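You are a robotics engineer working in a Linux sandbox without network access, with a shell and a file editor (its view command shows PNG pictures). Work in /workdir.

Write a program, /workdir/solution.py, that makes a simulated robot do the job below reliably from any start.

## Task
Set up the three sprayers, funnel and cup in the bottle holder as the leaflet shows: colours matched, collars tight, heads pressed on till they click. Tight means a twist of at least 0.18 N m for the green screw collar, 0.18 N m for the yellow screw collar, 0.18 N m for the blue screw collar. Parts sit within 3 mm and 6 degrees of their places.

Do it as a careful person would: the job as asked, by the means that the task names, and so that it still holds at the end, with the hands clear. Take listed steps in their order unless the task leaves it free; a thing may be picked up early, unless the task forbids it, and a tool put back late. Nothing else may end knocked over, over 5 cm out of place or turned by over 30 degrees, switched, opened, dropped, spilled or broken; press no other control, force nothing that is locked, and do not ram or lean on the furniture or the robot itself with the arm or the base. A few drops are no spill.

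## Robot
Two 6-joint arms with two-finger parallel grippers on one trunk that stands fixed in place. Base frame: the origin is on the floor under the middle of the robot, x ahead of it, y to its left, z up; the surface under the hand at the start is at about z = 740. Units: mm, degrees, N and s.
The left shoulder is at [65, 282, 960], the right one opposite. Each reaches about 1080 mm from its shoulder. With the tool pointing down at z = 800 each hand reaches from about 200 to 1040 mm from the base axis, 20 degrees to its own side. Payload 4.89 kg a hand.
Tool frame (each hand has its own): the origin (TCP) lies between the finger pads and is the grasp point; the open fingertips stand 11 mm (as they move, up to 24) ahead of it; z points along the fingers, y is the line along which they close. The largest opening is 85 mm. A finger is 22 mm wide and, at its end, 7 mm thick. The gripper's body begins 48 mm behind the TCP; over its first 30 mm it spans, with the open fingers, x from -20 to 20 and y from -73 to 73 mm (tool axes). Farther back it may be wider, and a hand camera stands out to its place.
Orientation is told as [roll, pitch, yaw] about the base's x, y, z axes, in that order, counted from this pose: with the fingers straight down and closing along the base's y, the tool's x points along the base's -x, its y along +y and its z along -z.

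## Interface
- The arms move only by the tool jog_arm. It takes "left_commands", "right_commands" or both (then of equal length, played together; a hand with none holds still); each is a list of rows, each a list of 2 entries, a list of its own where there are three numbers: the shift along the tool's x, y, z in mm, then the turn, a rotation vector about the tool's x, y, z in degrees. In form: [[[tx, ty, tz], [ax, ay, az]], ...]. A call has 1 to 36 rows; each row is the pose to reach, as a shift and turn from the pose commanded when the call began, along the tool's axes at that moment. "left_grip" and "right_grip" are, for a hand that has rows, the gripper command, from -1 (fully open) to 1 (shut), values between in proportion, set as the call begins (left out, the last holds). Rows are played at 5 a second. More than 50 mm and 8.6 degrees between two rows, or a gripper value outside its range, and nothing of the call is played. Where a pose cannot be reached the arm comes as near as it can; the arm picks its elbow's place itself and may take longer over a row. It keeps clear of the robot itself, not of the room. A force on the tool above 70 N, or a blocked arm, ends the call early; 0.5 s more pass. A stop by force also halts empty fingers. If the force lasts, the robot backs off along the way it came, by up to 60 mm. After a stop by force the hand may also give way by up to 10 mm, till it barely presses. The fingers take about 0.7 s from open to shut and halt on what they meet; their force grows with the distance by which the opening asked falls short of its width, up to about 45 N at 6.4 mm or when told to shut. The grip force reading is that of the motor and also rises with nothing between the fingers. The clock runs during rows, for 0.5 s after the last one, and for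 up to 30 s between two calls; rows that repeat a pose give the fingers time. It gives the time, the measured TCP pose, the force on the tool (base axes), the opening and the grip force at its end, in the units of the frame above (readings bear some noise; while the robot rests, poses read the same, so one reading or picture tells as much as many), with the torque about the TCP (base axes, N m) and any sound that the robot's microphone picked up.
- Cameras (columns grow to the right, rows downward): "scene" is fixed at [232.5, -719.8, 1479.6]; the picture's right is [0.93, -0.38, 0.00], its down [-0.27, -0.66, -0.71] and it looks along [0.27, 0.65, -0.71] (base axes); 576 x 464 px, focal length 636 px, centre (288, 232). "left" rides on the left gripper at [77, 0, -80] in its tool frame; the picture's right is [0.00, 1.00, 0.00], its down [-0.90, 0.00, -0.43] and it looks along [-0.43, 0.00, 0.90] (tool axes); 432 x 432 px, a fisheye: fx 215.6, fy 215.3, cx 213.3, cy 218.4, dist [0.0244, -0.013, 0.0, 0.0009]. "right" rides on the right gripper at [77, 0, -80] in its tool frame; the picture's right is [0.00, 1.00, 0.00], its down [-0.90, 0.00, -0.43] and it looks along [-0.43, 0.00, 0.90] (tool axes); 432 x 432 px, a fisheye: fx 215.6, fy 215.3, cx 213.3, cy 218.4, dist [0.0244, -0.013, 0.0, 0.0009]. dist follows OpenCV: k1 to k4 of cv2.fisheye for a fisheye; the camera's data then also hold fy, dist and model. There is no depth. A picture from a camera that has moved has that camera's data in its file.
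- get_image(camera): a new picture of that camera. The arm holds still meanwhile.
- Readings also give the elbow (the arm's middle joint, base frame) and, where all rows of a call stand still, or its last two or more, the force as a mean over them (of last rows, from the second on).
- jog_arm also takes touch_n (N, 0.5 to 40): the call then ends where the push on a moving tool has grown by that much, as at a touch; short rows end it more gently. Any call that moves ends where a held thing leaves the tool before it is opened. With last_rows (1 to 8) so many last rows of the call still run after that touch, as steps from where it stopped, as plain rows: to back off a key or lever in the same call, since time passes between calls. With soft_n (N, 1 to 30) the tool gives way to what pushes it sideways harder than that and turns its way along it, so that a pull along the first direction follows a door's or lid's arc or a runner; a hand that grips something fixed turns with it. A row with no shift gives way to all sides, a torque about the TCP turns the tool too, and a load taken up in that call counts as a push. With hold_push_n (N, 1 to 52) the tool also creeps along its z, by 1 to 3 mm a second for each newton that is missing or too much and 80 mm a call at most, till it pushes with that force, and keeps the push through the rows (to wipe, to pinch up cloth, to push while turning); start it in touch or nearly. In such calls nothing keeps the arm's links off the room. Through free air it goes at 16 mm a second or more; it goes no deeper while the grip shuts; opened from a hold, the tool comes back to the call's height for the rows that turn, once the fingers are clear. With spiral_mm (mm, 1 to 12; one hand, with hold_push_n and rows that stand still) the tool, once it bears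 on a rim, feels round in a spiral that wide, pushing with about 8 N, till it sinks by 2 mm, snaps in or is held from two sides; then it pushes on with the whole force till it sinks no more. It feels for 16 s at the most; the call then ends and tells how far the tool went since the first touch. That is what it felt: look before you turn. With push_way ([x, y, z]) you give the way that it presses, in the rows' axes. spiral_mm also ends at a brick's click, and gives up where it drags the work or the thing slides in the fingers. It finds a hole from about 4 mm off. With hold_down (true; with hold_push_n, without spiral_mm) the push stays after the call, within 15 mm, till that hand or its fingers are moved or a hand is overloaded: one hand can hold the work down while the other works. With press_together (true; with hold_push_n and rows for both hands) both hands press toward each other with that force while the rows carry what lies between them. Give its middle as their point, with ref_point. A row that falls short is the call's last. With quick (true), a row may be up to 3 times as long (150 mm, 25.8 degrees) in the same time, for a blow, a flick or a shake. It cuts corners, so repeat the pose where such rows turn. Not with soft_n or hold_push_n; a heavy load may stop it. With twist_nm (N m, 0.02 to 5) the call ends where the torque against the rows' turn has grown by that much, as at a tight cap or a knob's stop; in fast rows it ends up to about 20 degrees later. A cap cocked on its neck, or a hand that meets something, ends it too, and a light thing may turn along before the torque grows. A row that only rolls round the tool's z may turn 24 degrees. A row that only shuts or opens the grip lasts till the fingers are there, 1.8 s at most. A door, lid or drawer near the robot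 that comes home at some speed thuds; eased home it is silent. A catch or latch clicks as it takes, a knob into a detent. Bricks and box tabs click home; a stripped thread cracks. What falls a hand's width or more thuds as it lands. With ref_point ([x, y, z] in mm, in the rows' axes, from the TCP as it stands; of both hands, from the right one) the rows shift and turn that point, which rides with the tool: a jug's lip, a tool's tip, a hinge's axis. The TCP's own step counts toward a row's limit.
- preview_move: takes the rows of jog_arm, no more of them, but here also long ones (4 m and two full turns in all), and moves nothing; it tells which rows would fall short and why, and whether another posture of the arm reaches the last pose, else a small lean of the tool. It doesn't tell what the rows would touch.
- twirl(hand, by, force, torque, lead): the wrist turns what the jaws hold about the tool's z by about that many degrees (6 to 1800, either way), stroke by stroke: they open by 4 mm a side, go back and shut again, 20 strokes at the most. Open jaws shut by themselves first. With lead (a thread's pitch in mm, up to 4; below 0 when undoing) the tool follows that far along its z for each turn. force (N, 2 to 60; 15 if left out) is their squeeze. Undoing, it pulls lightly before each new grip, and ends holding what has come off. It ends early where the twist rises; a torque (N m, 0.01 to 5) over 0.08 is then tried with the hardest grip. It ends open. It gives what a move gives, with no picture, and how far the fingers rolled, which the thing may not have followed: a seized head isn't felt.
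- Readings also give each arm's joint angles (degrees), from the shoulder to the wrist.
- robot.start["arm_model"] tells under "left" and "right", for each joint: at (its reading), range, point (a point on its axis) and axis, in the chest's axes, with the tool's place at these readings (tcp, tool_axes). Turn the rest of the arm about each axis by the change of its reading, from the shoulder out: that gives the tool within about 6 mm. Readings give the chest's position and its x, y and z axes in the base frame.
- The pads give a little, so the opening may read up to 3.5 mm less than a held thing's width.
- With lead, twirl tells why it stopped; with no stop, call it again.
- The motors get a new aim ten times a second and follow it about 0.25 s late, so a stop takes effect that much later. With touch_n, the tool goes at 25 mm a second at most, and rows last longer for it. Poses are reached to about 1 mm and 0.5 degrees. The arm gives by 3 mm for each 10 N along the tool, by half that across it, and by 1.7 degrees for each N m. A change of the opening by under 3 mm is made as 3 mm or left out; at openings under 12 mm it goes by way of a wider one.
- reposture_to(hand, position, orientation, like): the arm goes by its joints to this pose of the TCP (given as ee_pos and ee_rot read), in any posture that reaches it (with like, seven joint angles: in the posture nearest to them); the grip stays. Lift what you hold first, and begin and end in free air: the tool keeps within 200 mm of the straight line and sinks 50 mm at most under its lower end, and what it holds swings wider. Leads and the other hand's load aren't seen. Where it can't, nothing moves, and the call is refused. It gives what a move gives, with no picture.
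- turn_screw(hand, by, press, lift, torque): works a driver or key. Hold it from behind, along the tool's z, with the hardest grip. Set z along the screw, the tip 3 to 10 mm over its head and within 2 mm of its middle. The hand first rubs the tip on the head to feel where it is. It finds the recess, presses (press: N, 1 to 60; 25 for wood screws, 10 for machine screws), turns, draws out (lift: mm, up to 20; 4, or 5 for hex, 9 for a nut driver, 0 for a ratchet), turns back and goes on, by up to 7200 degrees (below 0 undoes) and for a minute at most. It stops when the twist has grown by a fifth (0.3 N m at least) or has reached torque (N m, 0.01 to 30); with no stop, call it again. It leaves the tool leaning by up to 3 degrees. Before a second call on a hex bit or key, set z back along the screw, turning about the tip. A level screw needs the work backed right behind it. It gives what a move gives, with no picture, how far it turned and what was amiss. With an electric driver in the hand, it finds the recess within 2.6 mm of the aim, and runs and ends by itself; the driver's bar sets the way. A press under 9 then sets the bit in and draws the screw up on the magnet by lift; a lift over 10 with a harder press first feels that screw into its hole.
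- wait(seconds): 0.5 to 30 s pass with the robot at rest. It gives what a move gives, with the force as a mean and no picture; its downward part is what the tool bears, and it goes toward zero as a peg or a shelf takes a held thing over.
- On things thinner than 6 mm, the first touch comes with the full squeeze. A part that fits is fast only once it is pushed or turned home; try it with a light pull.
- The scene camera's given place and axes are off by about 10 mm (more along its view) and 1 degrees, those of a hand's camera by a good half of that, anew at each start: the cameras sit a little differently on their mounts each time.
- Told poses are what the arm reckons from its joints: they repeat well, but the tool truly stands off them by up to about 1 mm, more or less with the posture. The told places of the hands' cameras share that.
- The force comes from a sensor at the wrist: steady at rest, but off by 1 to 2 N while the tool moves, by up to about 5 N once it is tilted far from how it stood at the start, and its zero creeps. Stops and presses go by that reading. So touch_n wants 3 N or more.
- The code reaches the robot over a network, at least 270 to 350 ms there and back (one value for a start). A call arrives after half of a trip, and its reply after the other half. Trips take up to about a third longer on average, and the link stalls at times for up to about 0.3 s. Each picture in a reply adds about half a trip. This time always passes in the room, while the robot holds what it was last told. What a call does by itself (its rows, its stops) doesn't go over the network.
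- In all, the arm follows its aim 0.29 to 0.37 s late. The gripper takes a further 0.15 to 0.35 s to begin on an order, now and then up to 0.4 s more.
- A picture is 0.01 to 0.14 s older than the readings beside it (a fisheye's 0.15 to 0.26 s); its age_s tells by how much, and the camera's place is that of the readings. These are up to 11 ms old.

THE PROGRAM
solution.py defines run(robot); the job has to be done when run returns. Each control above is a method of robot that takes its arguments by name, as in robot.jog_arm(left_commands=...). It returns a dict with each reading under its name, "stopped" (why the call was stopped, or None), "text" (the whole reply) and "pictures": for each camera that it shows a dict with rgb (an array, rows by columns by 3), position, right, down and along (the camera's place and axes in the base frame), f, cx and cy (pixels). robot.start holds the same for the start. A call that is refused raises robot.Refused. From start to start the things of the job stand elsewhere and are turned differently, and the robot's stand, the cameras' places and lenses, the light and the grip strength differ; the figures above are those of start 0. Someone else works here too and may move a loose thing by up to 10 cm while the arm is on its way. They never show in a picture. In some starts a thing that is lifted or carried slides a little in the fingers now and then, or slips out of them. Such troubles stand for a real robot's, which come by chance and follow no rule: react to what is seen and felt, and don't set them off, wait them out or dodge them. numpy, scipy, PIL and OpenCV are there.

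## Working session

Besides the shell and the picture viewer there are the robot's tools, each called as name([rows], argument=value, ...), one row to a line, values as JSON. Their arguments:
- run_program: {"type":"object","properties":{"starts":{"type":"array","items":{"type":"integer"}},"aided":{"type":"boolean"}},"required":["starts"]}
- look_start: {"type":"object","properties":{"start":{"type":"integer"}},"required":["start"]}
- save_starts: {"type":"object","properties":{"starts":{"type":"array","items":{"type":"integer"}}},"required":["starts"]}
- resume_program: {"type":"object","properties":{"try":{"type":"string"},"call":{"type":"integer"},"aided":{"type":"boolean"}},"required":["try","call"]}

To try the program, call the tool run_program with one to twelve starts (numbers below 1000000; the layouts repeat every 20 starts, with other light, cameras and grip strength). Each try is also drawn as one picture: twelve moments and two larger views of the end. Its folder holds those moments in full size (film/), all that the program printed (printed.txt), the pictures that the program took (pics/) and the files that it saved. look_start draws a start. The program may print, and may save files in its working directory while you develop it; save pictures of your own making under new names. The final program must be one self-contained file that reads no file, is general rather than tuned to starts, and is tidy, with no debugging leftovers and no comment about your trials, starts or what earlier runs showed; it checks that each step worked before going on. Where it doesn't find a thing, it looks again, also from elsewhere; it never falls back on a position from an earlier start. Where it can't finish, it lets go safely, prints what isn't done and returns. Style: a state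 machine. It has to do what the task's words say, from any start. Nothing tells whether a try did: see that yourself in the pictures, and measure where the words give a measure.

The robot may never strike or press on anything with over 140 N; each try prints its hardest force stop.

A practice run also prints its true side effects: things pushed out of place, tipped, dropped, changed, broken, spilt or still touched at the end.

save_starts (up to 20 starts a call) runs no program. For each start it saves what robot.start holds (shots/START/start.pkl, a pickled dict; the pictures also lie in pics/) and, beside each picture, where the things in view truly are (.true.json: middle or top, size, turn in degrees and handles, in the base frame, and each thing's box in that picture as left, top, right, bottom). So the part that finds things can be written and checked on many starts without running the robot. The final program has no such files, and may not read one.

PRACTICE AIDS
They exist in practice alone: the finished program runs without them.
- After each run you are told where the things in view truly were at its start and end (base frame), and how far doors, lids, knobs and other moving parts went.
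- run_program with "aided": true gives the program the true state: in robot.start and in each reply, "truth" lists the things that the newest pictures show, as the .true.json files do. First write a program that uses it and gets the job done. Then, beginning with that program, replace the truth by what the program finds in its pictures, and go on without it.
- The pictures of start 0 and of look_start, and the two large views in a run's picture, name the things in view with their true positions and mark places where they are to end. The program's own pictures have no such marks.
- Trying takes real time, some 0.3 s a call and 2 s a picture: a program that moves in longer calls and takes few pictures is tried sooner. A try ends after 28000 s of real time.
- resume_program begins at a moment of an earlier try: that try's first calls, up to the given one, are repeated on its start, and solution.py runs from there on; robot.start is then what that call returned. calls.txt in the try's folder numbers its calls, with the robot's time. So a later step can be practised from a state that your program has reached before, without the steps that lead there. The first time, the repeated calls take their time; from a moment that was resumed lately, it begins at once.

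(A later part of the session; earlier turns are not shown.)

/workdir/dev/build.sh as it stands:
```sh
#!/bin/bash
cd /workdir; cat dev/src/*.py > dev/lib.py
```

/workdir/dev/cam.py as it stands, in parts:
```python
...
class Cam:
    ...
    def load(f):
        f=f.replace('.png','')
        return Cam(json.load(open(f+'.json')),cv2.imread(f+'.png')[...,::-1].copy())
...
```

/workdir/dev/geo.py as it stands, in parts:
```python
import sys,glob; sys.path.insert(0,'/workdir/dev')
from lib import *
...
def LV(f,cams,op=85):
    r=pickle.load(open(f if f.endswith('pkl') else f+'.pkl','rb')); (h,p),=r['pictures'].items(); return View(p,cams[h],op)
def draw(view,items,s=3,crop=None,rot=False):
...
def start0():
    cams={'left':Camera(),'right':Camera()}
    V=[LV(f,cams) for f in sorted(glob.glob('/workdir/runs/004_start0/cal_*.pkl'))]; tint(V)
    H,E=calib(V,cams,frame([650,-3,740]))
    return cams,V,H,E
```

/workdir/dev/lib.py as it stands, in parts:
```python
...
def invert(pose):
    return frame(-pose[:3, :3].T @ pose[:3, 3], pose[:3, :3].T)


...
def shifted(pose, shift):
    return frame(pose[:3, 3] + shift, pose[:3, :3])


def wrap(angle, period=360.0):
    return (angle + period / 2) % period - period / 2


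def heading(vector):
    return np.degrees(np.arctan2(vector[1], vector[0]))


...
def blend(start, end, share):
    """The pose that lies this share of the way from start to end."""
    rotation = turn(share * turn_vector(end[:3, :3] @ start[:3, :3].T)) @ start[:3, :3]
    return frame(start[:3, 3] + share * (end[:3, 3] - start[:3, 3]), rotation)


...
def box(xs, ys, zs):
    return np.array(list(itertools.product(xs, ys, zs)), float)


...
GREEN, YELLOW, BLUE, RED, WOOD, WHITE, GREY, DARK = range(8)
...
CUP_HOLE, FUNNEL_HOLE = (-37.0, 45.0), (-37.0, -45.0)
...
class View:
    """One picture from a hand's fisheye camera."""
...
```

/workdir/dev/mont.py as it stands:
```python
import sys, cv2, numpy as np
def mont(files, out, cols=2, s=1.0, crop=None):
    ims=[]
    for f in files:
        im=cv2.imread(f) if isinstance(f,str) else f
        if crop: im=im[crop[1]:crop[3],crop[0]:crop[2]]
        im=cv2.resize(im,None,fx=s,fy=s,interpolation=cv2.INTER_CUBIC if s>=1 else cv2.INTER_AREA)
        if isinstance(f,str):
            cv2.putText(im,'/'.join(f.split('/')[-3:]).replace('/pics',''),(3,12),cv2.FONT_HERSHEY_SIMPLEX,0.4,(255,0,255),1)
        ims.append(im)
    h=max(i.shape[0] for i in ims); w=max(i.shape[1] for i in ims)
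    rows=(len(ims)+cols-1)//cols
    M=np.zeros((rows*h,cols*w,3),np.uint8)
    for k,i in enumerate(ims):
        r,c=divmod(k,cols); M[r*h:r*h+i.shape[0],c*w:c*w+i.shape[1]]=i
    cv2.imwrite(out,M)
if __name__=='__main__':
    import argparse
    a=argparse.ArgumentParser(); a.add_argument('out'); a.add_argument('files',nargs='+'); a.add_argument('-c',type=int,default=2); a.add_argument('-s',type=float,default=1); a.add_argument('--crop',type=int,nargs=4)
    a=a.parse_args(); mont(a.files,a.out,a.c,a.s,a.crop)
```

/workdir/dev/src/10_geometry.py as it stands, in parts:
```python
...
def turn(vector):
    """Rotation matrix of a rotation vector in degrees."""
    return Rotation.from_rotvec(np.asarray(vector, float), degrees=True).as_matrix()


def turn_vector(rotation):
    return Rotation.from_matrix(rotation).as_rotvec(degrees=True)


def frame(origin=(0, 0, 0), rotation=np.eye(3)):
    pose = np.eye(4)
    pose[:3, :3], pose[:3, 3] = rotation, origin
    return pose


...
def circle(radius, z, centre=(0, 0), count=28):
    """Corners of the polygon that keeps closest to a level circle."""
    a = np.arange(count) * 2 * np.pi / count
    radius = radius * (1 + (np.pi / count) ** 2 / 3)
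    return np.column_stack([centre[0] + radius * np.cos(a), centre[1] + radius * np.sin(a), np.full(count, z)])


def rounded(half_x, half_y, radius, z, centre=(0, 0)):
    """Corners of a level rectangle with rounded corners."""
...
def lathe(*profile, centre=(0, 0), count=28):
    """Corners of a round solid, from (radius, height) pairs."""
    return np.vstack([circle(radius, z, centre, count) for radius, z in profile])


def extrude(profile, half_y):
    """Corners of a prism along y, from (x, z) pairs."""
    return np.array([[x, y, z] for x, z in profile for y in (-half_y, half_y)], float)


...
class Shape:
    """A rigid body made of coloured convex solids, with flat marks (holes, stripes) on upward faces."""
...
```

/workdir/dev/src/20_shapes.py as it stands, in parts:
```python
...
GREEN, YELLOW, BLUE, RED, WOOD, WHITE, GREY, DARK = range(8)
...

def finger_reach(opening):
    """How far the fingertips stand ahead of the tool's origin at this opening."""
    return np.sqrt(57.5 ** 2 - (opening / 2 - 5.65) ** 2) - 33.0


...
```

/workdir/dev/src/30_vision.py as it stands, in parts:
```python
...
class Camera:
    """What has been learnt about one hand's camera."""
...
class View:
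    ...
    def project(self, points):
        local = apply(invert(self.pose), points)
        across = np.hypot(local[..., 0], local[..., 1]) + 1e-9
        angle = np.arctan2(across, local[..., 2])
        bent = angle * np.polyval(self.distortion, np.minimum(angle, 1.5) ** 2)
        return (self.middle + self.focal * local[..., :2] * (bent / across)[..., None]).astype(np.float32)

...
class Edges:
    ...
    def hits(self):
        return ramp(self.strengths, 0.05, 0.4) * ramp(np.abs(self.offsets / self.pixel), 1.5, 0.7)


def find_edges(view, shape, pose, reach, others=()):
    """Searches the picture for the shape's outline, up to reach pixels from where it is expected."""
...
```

View /workdir/v/m.png

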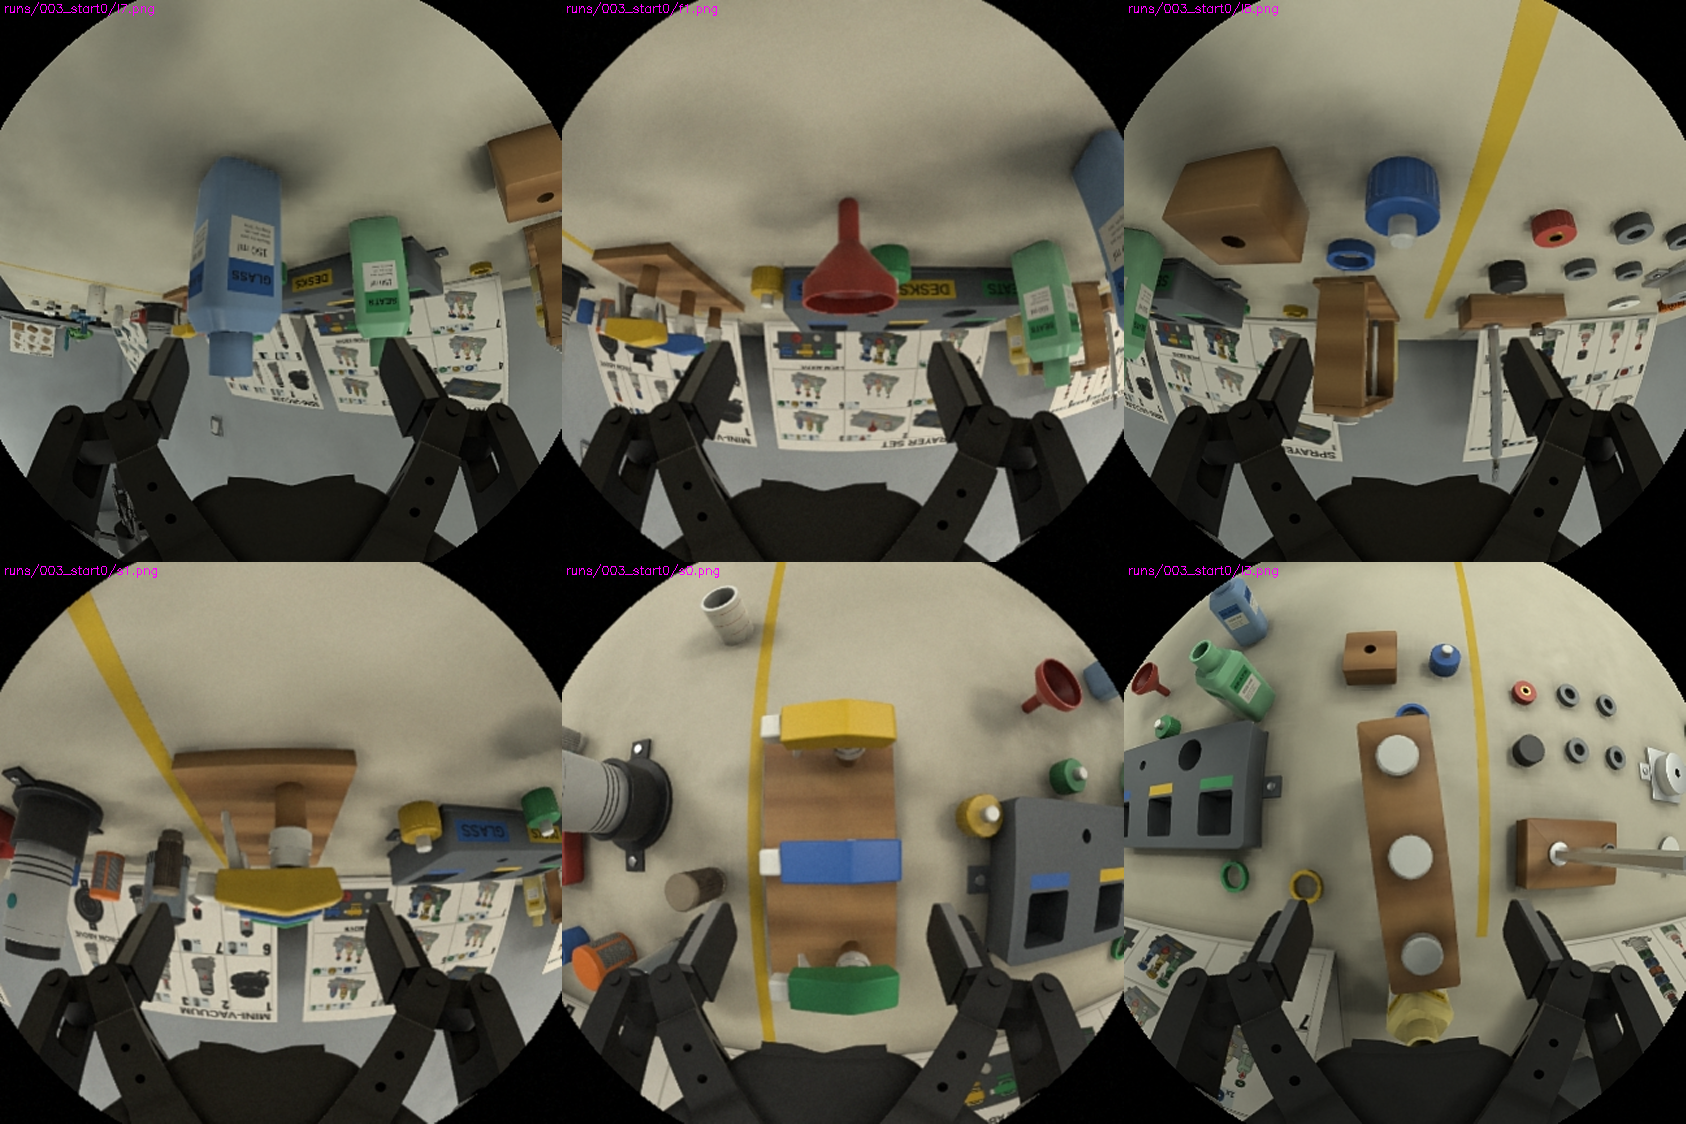

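```bash
cd /workdir; cat > dev/t1.py <<'EOF'
import sys; sys.path.insert(0,'/workdir/dev')
from geo import *
cams,V,H,E=start0()
pickle.dump({k:(c.correction,c.table_tint) for k,c in cams.items()},open('dev/cams0.pkl','wb'))
print(H)
def side(view,origin,u,w=60,z0=-5,z1=130,s=8):
    # rectify on the vertical plane through origin along u
    a=np.arange(-w,w,1/s); z=np.arange(z1,z0,-1/s)
    P=np.array(origin)+a[None,:,None]*np.array(u)+z[:,None,None]*Z
    im=cv2.remap(view.rgb[...,::-1],view.project(P),None,cv2.INTER_CUBIC)
    im=np.clip((im/255.)**.7*255,0,255).astype(np.uint8)
    for k in range(-w,w+1,10):
        cv2.line(im,(int((k+w)*s),0),(int((k+w)*s),8),(255,0,255),1); cv2.putText(im,str(k),(int((k+w)*s)-8,20),0,.35,(255,0,255),1)
    for k in range(0,z1,10):
        for kk in range(-w,w+1,10): cv2.circle(im,(int((kk+w)*s),int((z1-k)*s)),1,(255,0,255),-1)
        cv2.putText(im,str(k),(2,int((z1-k)*s)),0,.35,(255,0,255),1)
    return im
v=LV('runs/003_start0/s1',cams); print(v.eye)
a=side(v,(553,-248,740),(0,-1,0),w=60,z0=5,z1=100,s=7)
v=LV('runs/003_start0/s0',cams); print(v.eye)
def top(view,c,z,w=60,s=7):
    a=np.arange(-w,w,1/s)
    P=np.array([c[0],c[1],z])-a[None,:,None]*Y-a[:,None,None]*X
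    im=cv2.remap(view.rgb[...,::-1],view.project(P),None,cv2.INTER_CUBIC)
    im=np.clip((im/255.)**.7*255,0,255).astype(np.uint8)
    for k in range(-w,w+1,10):
        for kk in range(-w,w+1,10): cv2.circle(im,(int((kk+w)*s),int((k+w)*s)),1,(255,0,255),-1)
    return im
b=top(v,(628,-247),820)
mont([a,b],'v/m.png',2)
EOF
python3 dev/t1.py
```

```text
[[  1.    -0.01   0.   649.87]
 [  0.01   1.    -0.     0.85]
 [ -0.     0.     1.   740.  ]
 [  0.     0.     0.     1.  ]]
[ 409.24 -254.65  836.37]
[ 616.92 -253.63  959.82]
```

View /workdir/v/m.png

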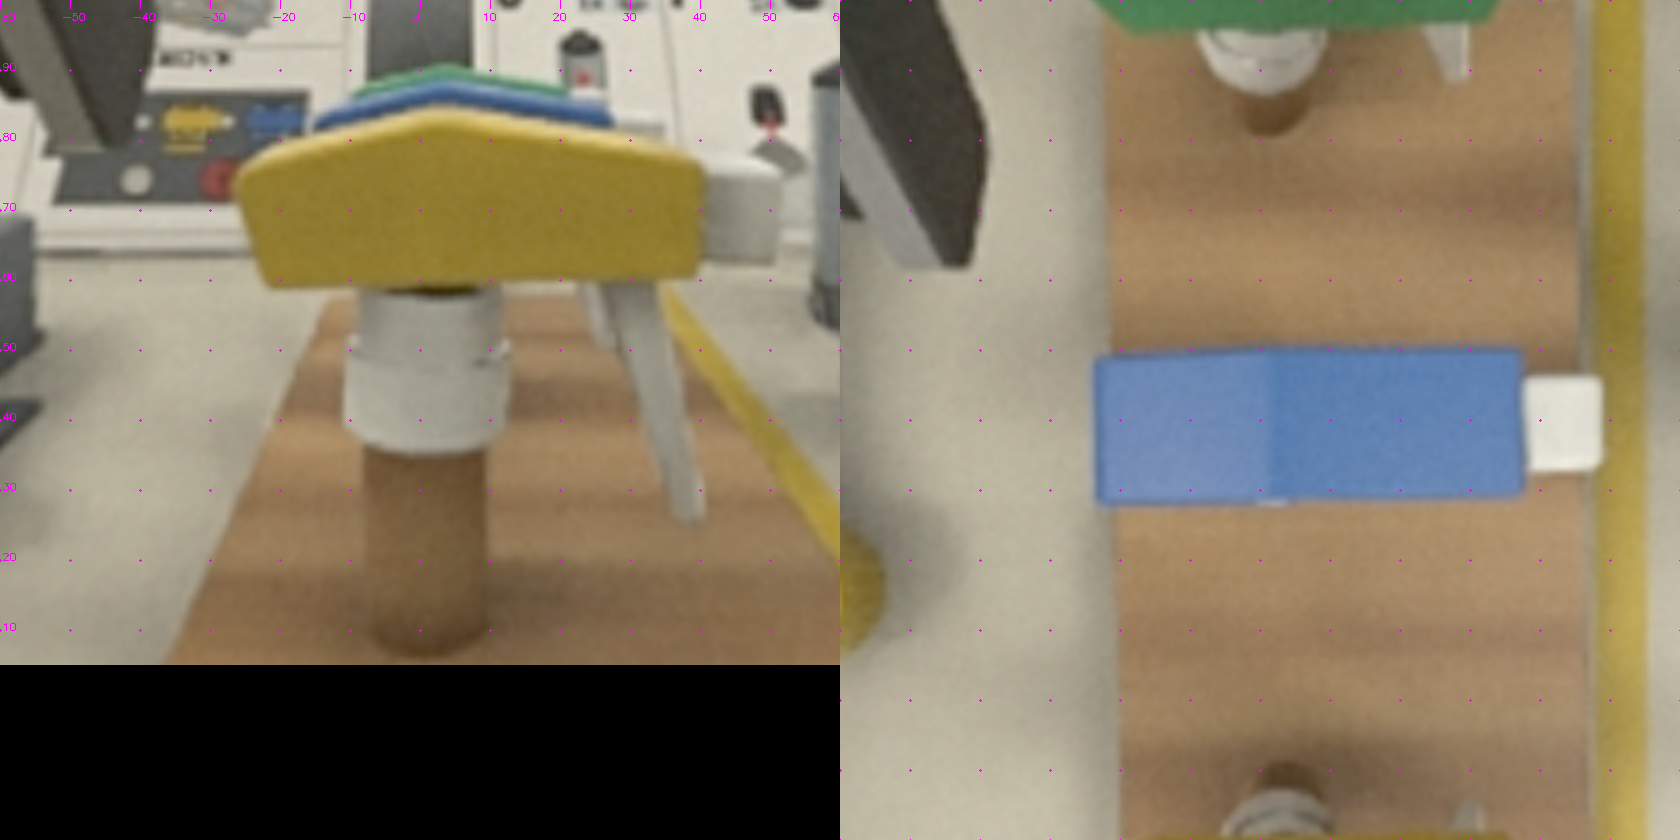

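```bash
cd /workdir; python3 - <<'EOF'
s=open('dev/src/20_shapes.py').read()
add='''

def hoop(outer, inner, bottom, top, count=12):
    """The convex pieces of a ring."""
    outside, inside = (lathe((r, bottom), (r, top), count=2 * count).reshape(2, -1, 3) for r in (outer, inner))
    return [np.vstack([ring[:, np.arange(2 * k, 2 * k + 3) % (2 * count)].reshape(-1, 3) for ring in (outside, inside)])
            for k in range(count)]


def bottle_shape(colour):
    body = np.vstack([rounded(21, 21, 5, 0), rounded(22, 22, 6, 1.5), rounded(22, 22, 6, 87), circle(17.5, 98)])
    return Shape([(body, colour), (lathe((11.7, 97), (11.7, 121)), colour)])


def ring_shape(colour):
    return Shape([(piece, colour) for piece in hoop(17.5, 12.8, 0, 10)])


def collar_shape(colour):
    return Shape([(lathe((16.5, 0), (16.5, 22), (15, 24)), colour), (lathe((6, 23), (6, 35)), WHITE)])


def head_shape(colour):
    body = extrude([(-20.3, 23.7), (37.2, 23.7), (38, 39), (4.4, 45.7), (-24.1, 38.7)], 10.5)
    return Shape([(body, colour), (box((37, 49.5), (-6.7, 6.7), (25, 38)), WHITE),
                  (lathe((11.5, 0), (11.5, 12)), WHITE), (lathe((10, 11), (10, 24)), WHITE),
                  (extrude([(25, 24), (32, 24), (39.5, -12), (35.5, -12)], 4), WHITE)])


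TUBE = Shape([(lathe((12, 116), (12, 122)), WHITE), (lathe((2.5, 0), (2.5, 117), count=10), WHITE)])
CUP = Shape([(lathe((17.5, 0), (17.5, 56)), WHITE)], [(circle(14.5, 56), DARK)])
FUNNEL = Shape([(lathe((5.5, 27), (24, 54), (24, 62)), RED), (lathe((4, 0), (5.5, 28), count=12), RED)])
'''
s=s.replace("\n\ndef finger_reach",add+"\n\ndef finger_reach",1)
open('dev/src/20_shapes.py','w').write(s)
s=open('dev/src/30_vision.py').read()
s+='''


def fit_pose(shape, guess, views, spread, reaches, others=()):
    """Moves a shape onto its edges in the views; spread is how far it may lie off the guess (mm, degrees)."""
    pose, stiffness = guess, np.diag(1 / np.square(spread))
    for reach in reaches:
        found = [find_edges(view, shape, pose, reach, others) for view in views]
        off = np.append(pose[:3, 3] - guess[:3, 3], turn_vector(pose[:3, :3] @ guess[:3, :3].T))
        matrix, pull = stiffness.copy(), -stiffness @ off
        for edges in found:
            slopes, weights = edges.slopes(pose[:3, 3]), edges.weights(reach)
            matrix += slopes.T @ (slopes * weights[:, None])
            pull += slopes.T @ (weights * edges.offsets)
        step = np.linalg.solve(matrix, pull)
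        pose = frame(pose[:3, 3] + step[:3], turn(step[3:]) @ pose[:3, :3])
    return pose, found
'''
open('dev/src/30_vision.py','w').write(s)
EOF
bash dev/build.sh; cat >> dev/geo.py <<'EOF'
def cams0():
    return {k:Camera(c,t,2.) for k,(c,t) in pickle.load(open('/workdir/dev/cams0.pkl','rb')).items()}
def P(x,y,z=740,yaw=0): return frame((x,y,z),turn((0,0,yaw)))
def ps(T): return np.round(T[:3,3],2),np.round(turn_vector(T[:3,:3]),2)
EOF
cat > dev/t2.py <<'EOF'
import sys; sys.path.insert(0,'/workdir/dev')
from geo import *
cams=cams0()
L=lambda n:LV('runs/003_start0/'+n,cams)
flat=(20,20,.05,.01,.01,.01)
ims=[]
for name,sh,g,vs,sp in [('bottle',bottle_shape(BLUE),P(417,73,740,102),['l7'],(20,20,.05,.01,.01,10)),
  ('funnel',FUNNEL,P(486,-72),['f1'],flat),('collar',collar_shape(BLUE),P(505,326),['l8'],flat),('ring',ring_shape(BLUE),P(581,290),['l8'],flat),
  ('cup',CUP,P(406,-359),['c0','c2'],flat),('head',head_shape(YELLOW),P(553,-249,778.5,-89),['s1','s0'],(5,5,2,3,3,5))]:
    V=[L(n) for n in vs]
    T,E=fit_pose(sh,g,V,sp,(6,4,2,2,2)); print(name,*ps(T),[round(e.hits().mean(),2) for e in E])
    for v,e in zip(V,E): ims.append(draw(v,[(sh,T)],s=3 if name=='bottle' else 5,crop=560,rot=True))
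mont(ims,'v/m.png',3)
EOF
python3 dev/t2.py
```

```text
bottle [418.61  71.6  740.02] [  0.    0.  104.9] [np.float64(0.71)]
funnel [483.91 -70.95 739.98] [-0.  0. -0.] [np.float64(0.69)]
collar [505.22 326.52 740.03] [ 0. -0. -0.] [np.float64(0.84)]
ring [581.63 289.97 739.99] [ 0.  0. -0.] [np.float64(0.92)]
cup [ 405.33 -357.78  739.96] [-0.  0. -0.] [np.float64(0.94), np.float64(0.94)]
head [ 552.18 -248.69  778.84] [ -0.27  -0.76 -88.44] [np.float64(0.7), np.float64(0.89)]
```

View /workdir/v/m.png

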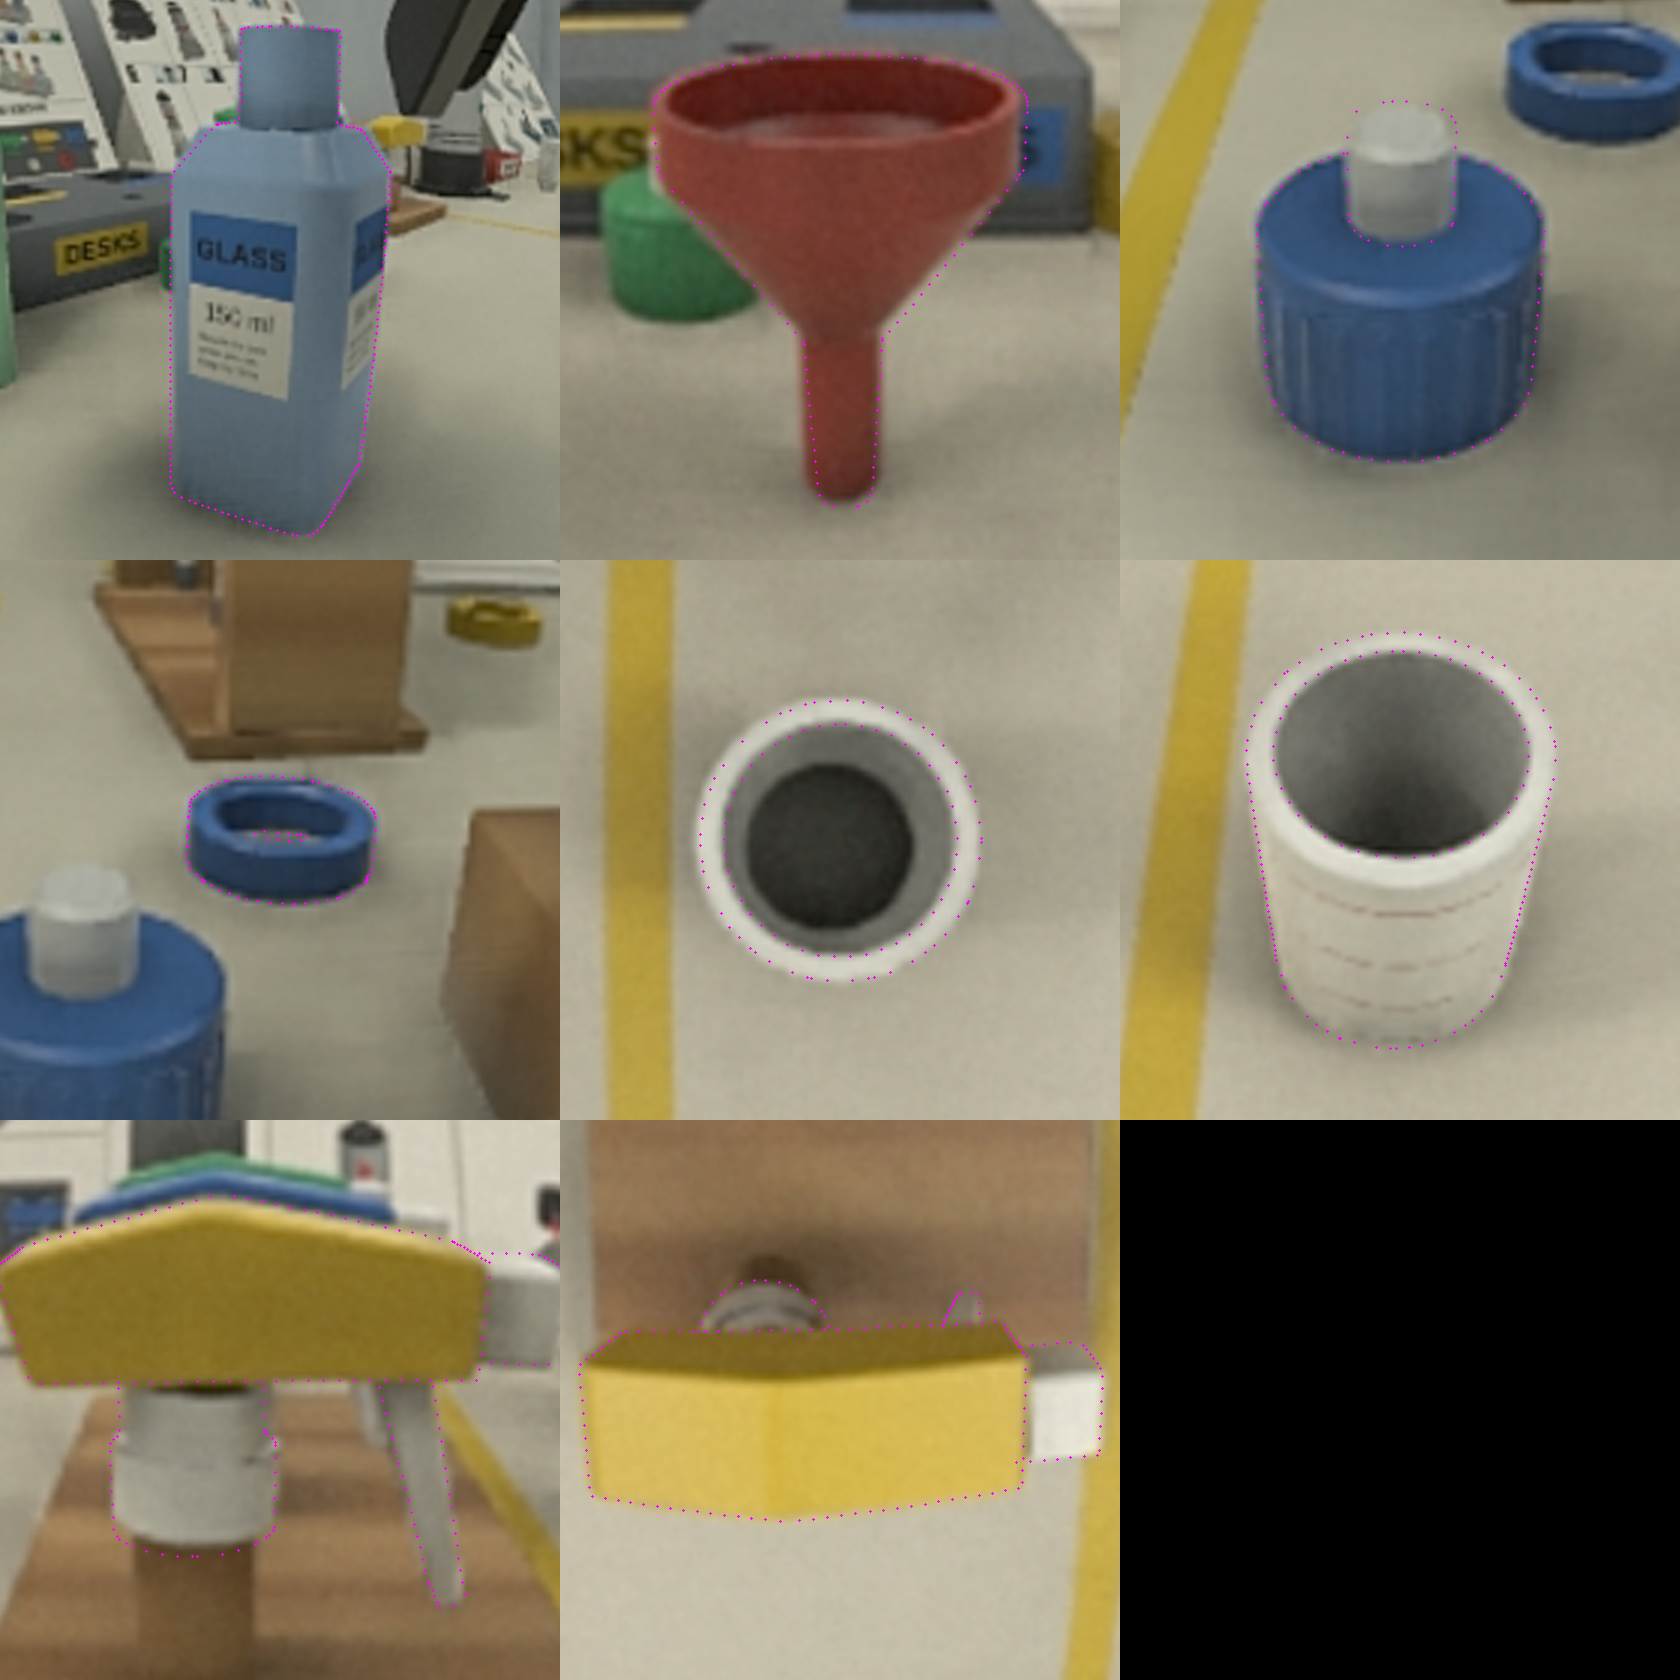

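```bash
cd /workdir; cat > dev/src/50_arms.py <<'EOF'


# ---------------------------------------------------------------- arms

DOWN = np.diag([-1.0, 1.0, -1.0])
WIDEST = 85.3


def tool_pose(position, yaw):
    """The pose of a tool that points straight down."""
    return frame(position, turn(yaw * Z) @ DOWN)


def tool_yaw(pose):
    return heading(pose[:3, 1]) - 90


class Arm:
    """One arm with its gripper and camera; keeps track of the pose that was last commanded."""

    def __init__(self, robot, side):
        self.robot, self.side, self.camera = robot, side, Camera()
        self.reply = robot.start
        self.aim = self.pose

    def read(self, name):
        return np.array(self.reply[f"{self.side}_{name}"], float)

    @property
    def pose(self):
        rotation = Rotation.from_euler("xyz", self.read("ee_rot"), degrees=True).as_matrix()
        return frame(self.read("ee_pos"), rotation @ DOWN)

    @property
    def opening(self):
        return float(self.read("opening"))

    def jog(self, poses, opening=None, **options):
        """Plays one call of rows; True if nothing stopped it."""
        moves = [invert(self.aim) @ pose for pose in poses]
        options[f"{self.side}_commands"] = [[move[:3, 3].tolist(), turn_vector(move[:3, :3]).tolist()] for move in moves]
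        if opening is not None:
            options[f"{self.side}_grip"] = float(np.clip(1 - 2 * opening / WIDEST, -1, 1))
        self.reply = self.robot.jog_arm(**options)
        miss = invert(poses[-1]) @ self.pose
        on_aim = np.linalg.norm(miss[:3, 3]) < 1.5 and np.linalg.norm(turn_vector(miss[:3, :3])) < 1.0
        self.aim = poses[-1] if on_aim and not self.reply["stopped"] else self.pose
        return not self.reply["stopped"]

    def go(self, *goals, step=40.0, opening=None, **options):
        """Moves through the goals in straight lines; True if nothing stopped it."""
        poses = []
        for start, goal in zip((self.aim,) + goals, goals):
            move = invert(start) @ goal
            count = int(max(np.linalg.norm(move[:3, 3]) / step, np.linalg.norm(turn_vector(move[:3, :3])) / 7.5)) + 1
            poses += [blend(start, goal, k / count) for k in range(1, count + 1)]
        return all(self.jog(poses[k:k + 23], opening, **options) for k in range(0, len(poses), 23))

    def grip(self, opening):
        self.jog([self.aim] * 2, opening)

    def look(self):
        picture = self.robot.get_image(camera=self.side)["pictures"][self.side]
        return View(picture, self.camera, self.opening)
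EOF
bash dev/build.sh
cat > dev/dbg.py <<'EOF'


import pickle
np.set_printoptions(precision=2,suppress=True,linewidth=200)
def P(x,y,z=740,yaw=0): return frame((x,y,z),turn((0,0,yaw)))
def ps(T): return np.round(T[:3,3],2),np.round(turn_vector(T[:3,:3]),2)
def show(a,tag='',text=False):
    r=a.reply; h=a.side
    print(tag,'t',r['time'],r[h+'_ee_pos'],r[h+'_ee_rot'],'F',r[h+'_contact_force'],'T',r[h+'_torque'],'op',r[h+'_opening'],r[h+'_gripper_force'],'stop',r['stopped'])
    if text: print('   TEXT',[l for l in r['text'].split('\n') if not l.startswith(('left','right','chest','time','truth'))])
def snap(a,name):
    r=a.robot.get_image(camera=a.side); p=r['pictures'][a.side]
    pickle.dump({'pictures':{a.side:p},'opening':a.opening,'truth':r.get('truth')},open(name+'.pkl','wb')); cv2.imwrite(name+'.png',p['rgb'][...,::-1])
    return View(p,a.camera,a.opening)
EOF
python3 - <<'EOF'
import pickle,numpy as np
d=pickle.load(open('/workdir/dev/cams0.pkl','rb'))
open('/workdir/dev/dbg.py','a').write("CAMS0="+repr({k:(c.round(6).tolist(),t.astype(float).round(4).tolist()) for k,(c,t) in d.items()})+"""
def arms0(robot):
    A=[Arm(robot,'left'),Arm(robot,'right')]
    for a in A: a.camera=Camera(np.array(CAMS0[a.side][0]),np.array(CAMS0[a.side][1]),2.)
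    return A
""")
EOF
cat > dev/p1.py <<'EOF'
FLAT=(20,20,.05,.01,.01,.01)
def pick(a,name,shape,guess,gz,width,yaw=0,spread=FLAT,lift=900,squeeze=None,offx=0):
    c=guess[:3,3]; top=c[2]+shape.points[:,2].max()
    a.go(tool_pose([*a.aim[:2,3],max(a.aim[2,3],lift)],tool_yaw(a.aim)),tool_pose([c[0],c[1],max(a.aim[2,3],lift)],yaw),tool_pose([c[0],c[1],top+55],yaw),opening=85)
    v=snap(a,name+'_a'); T,E=fit_pose(shape,guess,[v],spread,(6,4,2,2,2)); print(name,'seen',*ps(T),E[0].hits().mean())
    c=T[:3,3]
    if spread[5]>1: yaw+=wrap(heading(T[:3,0])-yaw,90)
    a.go(tool_pose([c[0],c[1],top+35],yaw),opening=width+16)
    a.go(tool_pose([c[0],c[1],c[2]+gz],yaw),step=15); show(a,name+' down')
    v=snap(a,name+'_b'); T2,E=fit_pose(shape,T,[v],spread,(4,2,2,2)); print(name,'seen2',*ps(T2),E[0].hits().mean())
    a.grip(0 if squeeze is None else width-squeeze); show(a,name+' grip',True)
    held=invert(a.pose)@T
    a.go(tool_pose([c[0],c[1],lift],yaw),step=30); show(a,name+' up')
    v=snap(a,name+'_c'); T3,E=fit_pose(shape,v.tool@held,[v],(3,3,1,2,2,.1),(4,2,2,2)); print(name,'held',*ps(held),'->',*ps(invert(v.tool)@T3),E[0].hits().mean())
    return held
def put(a,name,held,target,above,yaw,over=2,**kw):
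    R=tool_pose([0,0,0],yaw); g=tool_pose(target[:3,3]-R[:3,:3]@held[:3,3],yaw)
    a.go(tool_pose([g[0,3],g[1,3],a.aim[2,3]],yaw),shifted(g,[0,0,above+12])); show(a,name+' hover'); snap(a,name+'_d')
    a.go(shifted(g,[0,0,-over]),step=5,touch_n=6); show(a,name+' in goal %s'%g[:3,3],True); snap(a,name+'_e')
    return g
def run(robot):
    L,R=arms0(robot)
    H=P(649.87,.85,740,.36)
    L.go(tool_pose([450,400,1075],0))
    held=pick(R,'funnel',FUNNEL,P(486,-72),62,48,lift=930)
    g=put(R,'funnel',held,H@P(*FUNNEL_HOLE,12),28,0,over=6)
    R.grip(62); show(R,'open',True); R.go(shifted(R.aim,[0,0,60]),step=20); snap(R,'funnel_f')
    held=pick(R,'cup',CUP,P(406,-359),60,35,lift=930)
    g=put(R,'cup',held,H@P(*CUP_HOLE,6),34,0,over=3)
    R.grip(50); show(R,'open',True); R.go(shifted(R.aim,[0,0,60]),step=20); snap(R,'cup_f')
    R.go(tool_pose([*R.aim[:2,3],1050],0),tool_pose([450,-400,1075],0))
    held=pick(L,'bottle',bottle_shape(GREEN),P(544,104,740,-25),90,44,yaw=-25,spread=(20,20,.05,.01,.01,10),lift=960)
    g=put(L,'bottle',held,H@P(30,90,6),34,0.36,over=3)
    L.grip(60); show(L,'open',True); L.go(shifted(L.aim,[0,0,90]),step=20); snap(L,'bottle_f')
    held=pick(L,'ring',ring_shape(GREEN),P(748,93),24.5,35,yaw=0,lift=960) if False else None
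EOF
cat dev/lib.py dev/dbg.py dev/p1.py > solution.py
```

```text
(no output)
```

run_program(starts=[0], aided=true)

```text
start 0: the program ran to its end; ended at 78 s after 47 calls; force stops 0; side effects: none; picture: runs/008_start0/film.png
truly, at the start (base frame, mm): green bottle middle [544.0, 104.0, 800.0], turned -115.0 degrees; green neck ring middle [748.0, 93.0, 745.0], turned 78.0 degrees; dip tube middle [654.0, 275.0, 811.0], turned -83.0 degrees; yellow bottle middle [853.0, 294.0, 800.0], turned 60.0 degrees; yellow neck ring middle [755.0, 182.0, 745.0], turned 42.0 degrees; dip tube middle [710.0, 282.0, 811.0], turned -83.0 degrees; blue bottle middle [417.0, 73.0, 800.0], turned 102.0 degrees; blue neck ring middle [581.0, 290.0, 745.0], turned 31.0 degrees; dip tube middle [767.0, 290.0, 811.0], turned -83.0 degrees; dosing cup middle [406.0, -359.0, 768.0], turned -149.0 degrees; small red funnel middle [486.0, -72.0, 771.0], turned -116.0 degrees; green screw collar middle [556.0, -37.0, 757.0], turned 171.0 degrees; green spray head middle [703.0, -259.0, 796.0], turned -89.0 degrees; yellow screw collar middle [598.0, -145.0, 757.0], turned 112.0 degrees; yellow spray head middle [553.0, -261.0, 796.0], turned -89.0 degrees; blue screw collar middle [505.0, 326.0, 757.0], turned -35.0 degrees
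truly, at the end (base frame, mm): green bottle middle [680.0, 91.0, 806.0], turned -90.0 degrees; green neck ring middle [748.0, 93.0, 745.0], turned 78.0 degrees; dip tube middle [654.0, 275.0, 811.0], turned -83.0 degrees; yellow bottle middle [853.0, 294.0, 800.0], turned 60.0 degrees; yellow neck ring middle [755.0, 182.0, 745.0], turned 42.0 degrees; dip tube middle [710.0, 282.0, 811.0], turned -83.0 degrees; blue bottle middle [417.0, 73.0, 800.0], turned 102.0 degrees; blue neck ring middle [581.0, 290.0, 745.0], turned 31.0 degrees; dip tube middle [767.0, 290.0, 811.0], turned -83.0 degrees; dosing cup middle [413.0, -459.0, 768.0], turned -149.0 degrees; small red funnel middle [613.0, -45.0, 782.0], turned -115.0 degrees; green screw collar middle [556.0, -37.0, 757.0], turned 171.0 degrees; green spray head middle [703.0, -259.0, 796.0], turned -89.0 degrees; yellow screw collar middle [598.0, -145.0, 757.0], turned 112.0 degrees; yellow spray head middle [553.0, -261.0, 796.0], turned -89.0 degrees; blue screw collar middle [505.0, 326.0, 757.0], turned -35.0 degrees
t"]
open t 22.2 [612.6, -43.9, 813.9] [0.0, 0.0, 0.0] F [0.5, -0.3, -0.4] T [0.02, 0.04, 0.01] op 62.4 0.1 stop None
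   TEXT []
cup seen [ 406.22 -358.86  740.  ] [ 0. -0. -0.] 0.0019594537335552147
cup down t 32.2 [407.2, -358.5, 800.1] [0.0, 0.0, 0.0] F [0.3, -0.9, -0.2] T [0.13, 0.06, 0.03] op 51.2 0.0 stop None
cup seen2 [ 405.7  -358.68  740.  ] [ 0. -0. -0.] 0.0
cup grip t 35.1 [407.0, -358.4, 800.1] [0.0, -0.1, 0.0] F [-0.1, -1.2, -0.7] T [0.18, 0.0, 0.02] op 0.0 33.5 stop None
   TEXT []
cup up t 37.1 [406.4, -358.4, 929.9] [0.0, -0.1, 0.0] F [-0.6, 0.1, -0.5] T [-0.03, -0.09, -0.01] op 0.0 33.3 stop None
cup held [ 0.89 -0.46 60.1 ] [   0.  -179.9    0. ] -> [ 2.05 -0.81 60.23] [  -0.   -179.34    3.91] 0.1738283392755991
cup hover t 41.4 [614.2, 46.4, 852.2] [0.0, 0.0, 0.0] F [0.5, -0.1, 0.0] T [0.01, 0.05, 0.0] op 0.0 33.4 stop None
cup in goal [613.48  46.07 806.1 ] t 44.9 [614.2, 46.0, 803.6] [0.1, 0.0, 0.0] F [0.6, -0.2, -0.5] T [0.03, 0.08, 0.01] op 0.0 33.2 stop None
   TEXT []
open t 47.3 [614.2, 46.0, 803.7] [0.1, 0.0, 0.0] F [0.2, -0.4, -0.2] T [0.06, 0.01, 0.01] op 50.4 0.2 stop None
   TEXT []
bottle seen [544.51 104.61 739.99] [ -0.    -0.   -24.82] 0.944772546281456
bottle down t 61.9 [545.4, 104.9, 829.7] [0.1, 0.1, -25.0] F [0.0, 0.3, 0.7] T [-0.05, 0.0, 0.02] op 60.3 0.1 stop None
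bottle seen2 [545.17 104.29 739.99] [ -0.     0.   -26.51] 0.7504015835222055
bottle grip t 65.1 [545.1, 105.0, 830.3] [0.1, 0.0, -25.0] F [-0.6, -0.1, 3.4] T [0.04, -0.02, 0.02] op 41.6 44.2 stop None
   TEXT []
bottle up t 67.1 [545.0, 105.0, 959.2] [0.1, 0.1, -25.0] F [0.1, -0.3, -1.2] T [0.06, 0.03, -0.01] op 41.6 44.5 stop None
bottle held [ 0.37 -0.76 90.31] [  0.29 180.     0.16] -> [ 0.76 -2.38 91.31] [  -0.29 -178.51   -1.89] 0.5183159588001274
bottle hover t 69.8 [681.0, 92.0, 882.1] [0.1, 0.0, 0.5] F [0.0, 0.1, -0.3] T [0.0, 0.03, 0.0] op 41.6 44.5 stop None
bottle in goal [679.67  91.8  836.31] t 73.4 [680.6, 92.3, 836.6] [0.1, 0.0, 0.4] F [0.9, 0.1, 1.1] T [-0.03, 0.11, 0.0] op 41.6 44.7 stop stopped in row 10 (left hand): the force on the tool changed by as much as was asked; the commanded pose now lies on the row's line, as far along as the tool got
   TEXT ["stopped in row 10 (left hand): the force on the tool changed by as much as was asked; the commanded pose now lies on the row's line, as far along as the tool got"]
open t 75.7 [680.6, 92.3, 836.6] [0.1, 0.0, 0.4] F [0.7, 0.1, 0.4] T [-0.01, 0.11, 0.0] op 60.3 0.1 stop None
   TEXT []
```

```bash
cd /workdir; head -12 runs/008_start0/printed.txt | cut -c1-330; python3 dev/mont.py v/m.png runs/008_start0/{funnel_b,funnel_c,funnel_d,funnel_e,cup_a,bottle_b,bottle_c,bottle_d}.png -c 4 -s 1
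```

```text
funnel seen [485.15 -70.36 740.  ] [-0.  0. -0.] 0.7948440383372525
funnel down t 8.6 [485.0, -70.1, 801.9] [0.0, 0.0, 0.0] F [-0.7, 0.0, -0.7] T [0.0, -0.09, 0.01] op 64.0 0.1 stop None
funnel seen2 [484.85 -70.18 740.  ] [-0.  0. -0.] 0.7108157698878369
funnel grip t 11.8 [485.0, -70.0, 802.2] [0.1, 0.0, 0.0] F [-0.2, 0.3, -0.2] T [-0.06, -0.03, 0.02] op 47.6 44.7 stop None
   TEXT []
funnel up t 13.8 [485.0, -70.1, 930.1] [0.0, 0.0, 0.0] F [0.2, -0.4, -0.4] T [0.04, 0.02, 0.0] op 47.6 44.3 stop None
funnel held [-0.15 -0.47 62.2 ] [   0.   -180.     -0.16] -> [ 1.04 -1.07 61.52] [ -0.   179.82   2.72] 0.7344821870799185
funnel hover t 16.5 [613.2, -44.4, 854.8] [0.1, 0.0, 0.0] F [0.1, -0.5, -1.5] T [0.08, 0.02, 0.01] op 47.6 45.1 stop None
funnel in goal [613.01 -43.92 814.2 ] t 20.0 [612.5, -44.1, 813.7] [0.0, 0.0, 0.0] F [-0.4, -1.1, -0.2] T [-0.01, 0.06, 0.02] op 47.6 44.7 stop stopped in row 10 (right hand): the force on the tool changed by as much as was asked; the commanded pose now lies on the row's line, as far along as the tool got
   TEXT ["stopped in row 10 (right hand): the force on the tool changed by as much as was asked; the commanded pose now lies on the row's line, as far along as the tool got"]
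open t 22.2 [612.6, -43.9, 813.9] [0.0, 0.0, 0.0] F [0.5, -0.3, -0.4] T [0.02, 0.04, 0.01] op 62.4 0.1 stop None
   TEXT []
```

View /workdir/v/m.png

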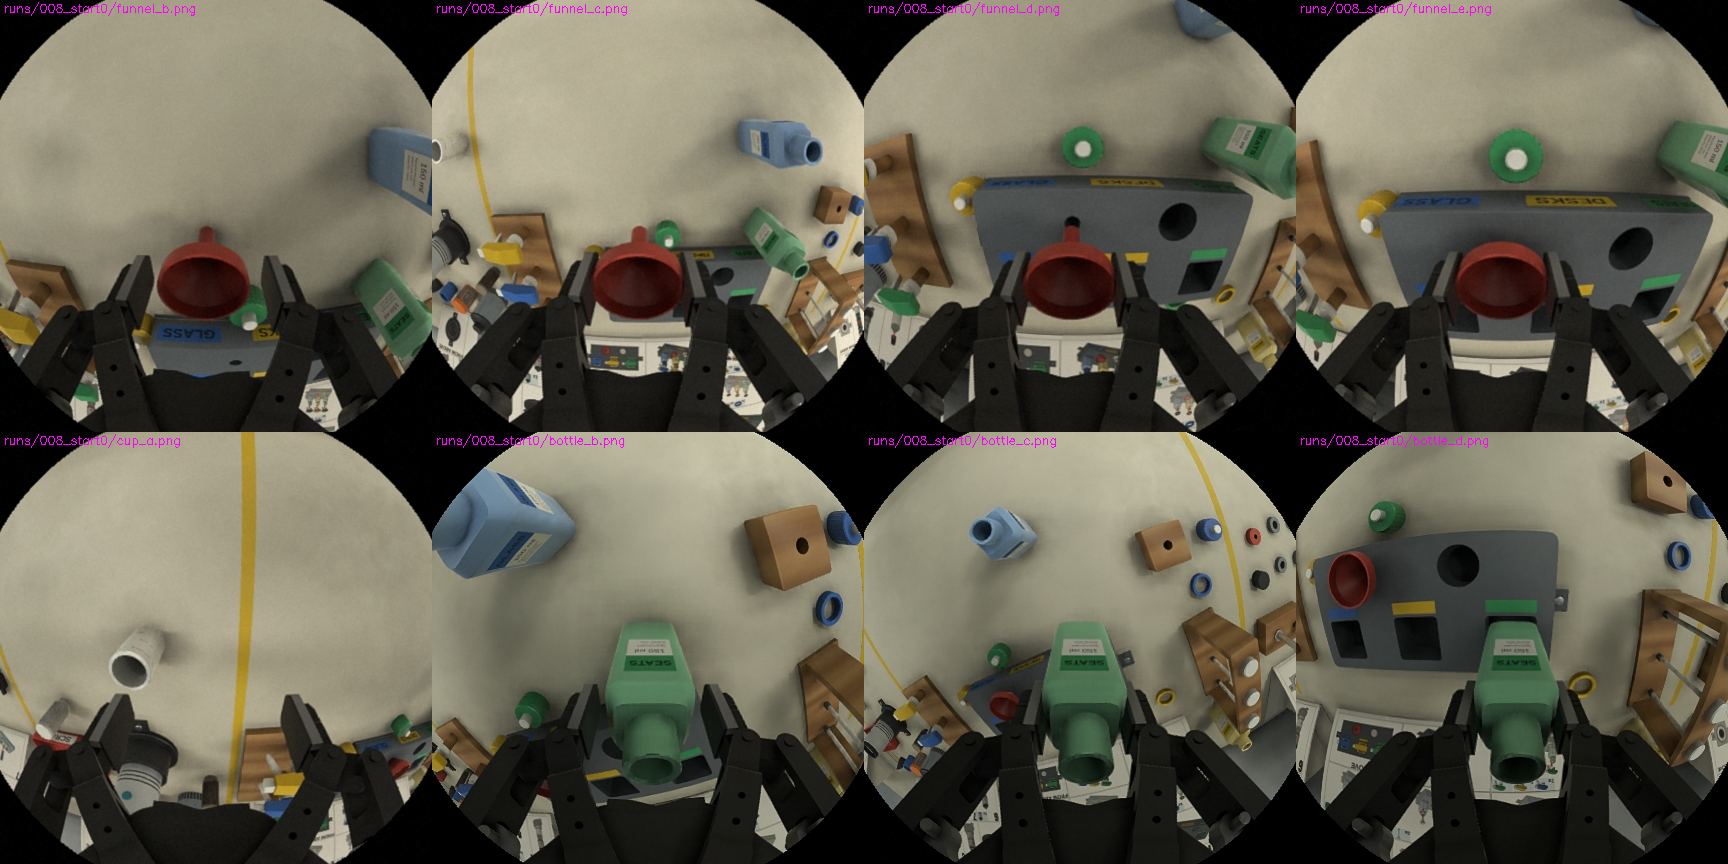

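```bash
cd /workdir; tail -3 runs/008_start0/calls.txt | cut -c1-200; python3 - <<'EOF'
s=open('dev/p1.py').read()
s=s[:s.index('def run(')]
open('dev/p0.py','w').write(s)
EOF
cat > dev/p2.py <<'EOF'
def run(robot):
    L,R=arms0(robot)
    H=P(649.87,.85,740,.36); B=H@P(30,90,6)
    held=pick(R,'cup',CUP,P(413,-459),60,35,lift=930)
    g=put(R,'cup',held,H@P(*CUP_HOLE,6),34,0,over=3)
    R.grip(50); show(R,'open'); R.go(shifted(R.aim,[0,0,60]),step=20); snap(R,'cup_f')
    R.go(tool_pose([*R.aim[:2,3],1050],0),tool_pose([450,-400,1075],0))
EOF
cat > dev/p2.py <<'EOF'
def run(robot):
    L,R=arms0(robot)
    H=P(649.87,.85,740,.36); B=H@P(30,90,6)
    L.go(tool_pose([*L.aim[:2,3],960],0),tool_pose([*L.aim[:2,3],960],-90))
    held=pick(L,'ring',ring_shape(GREEN),P(748,93),25,35,yaw=-160,lift=940) if False else None
    a=L; c=np.array([748,93,740.])
    a.go(tool_pose([748,93,960],-160),tool_pose([748,93,850],-160),opening=50)
    v=snap(a,'ring_a'); T,E=fit_pose(ring_shape(GREEN),P(748,93),[v],FLAT,(6,4,2,2,2)); print('ring',*ps(T),E[0].hits().mean())
    a.go(tool_pose([*T[:2,3],765],-160),step=15,touch_n=8); show(a,'down'); snap(a,'ring_b')
    a.grip(0); show(a,'grip'); held=invert(a.pose)@T
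    a.go(tool_pose([*T[:2,3],940],-160),tool_pose([*T[:2,3],940],-90)); snap(a,'ring_c')
    g=put(a,'ring',held,B@P(0,0,98),23,0,over=3)
    a.grip(50); show(a,'open'); a.go(shifted(a.aim,[0,0,70]),step=20); snap(a,'ring_f')
    held=pick(L,'tube',TUBE,P(654,275,750),140,24,yaw=-83,lift=1030)
    g=put(a,'tube',held,B@P(0,0,5),116,0,over=6)
    a.grip(40); show(a,'open'); a.go(shifted(a.aim,[0,0,50]),step=20); snap(a,'tube_f')
    held=pick(L,'collar',collar_shape(GREEN),P(556,-37),30,33,yaw=0,lift=960)
    g=put(a,'collar',held,B@P(0,0,105),22,0,over=3)
    R.go(tool_pose([520,-130,1075],0))
    for k in range(3):
        L.reply=robot.twirl(hand='left',by=360,force=15,torque=0.25,lead=3); L.aim=L.pose; show(L,'twirl',True); snap(L,'twirl%d'%k)
        print([t for t in L.reply.get('truth',[]) if 'collar' in t['name']])
        if 'twist' in L.reply['text']: break
EOF
cat dev/lib.py dev/dbg.py dev/p0.py dev/p2.py > solution.py
```

```text
45 75.7 s jog_arm
46 77.7 s jog_arm
47 78.0 s get_image
```

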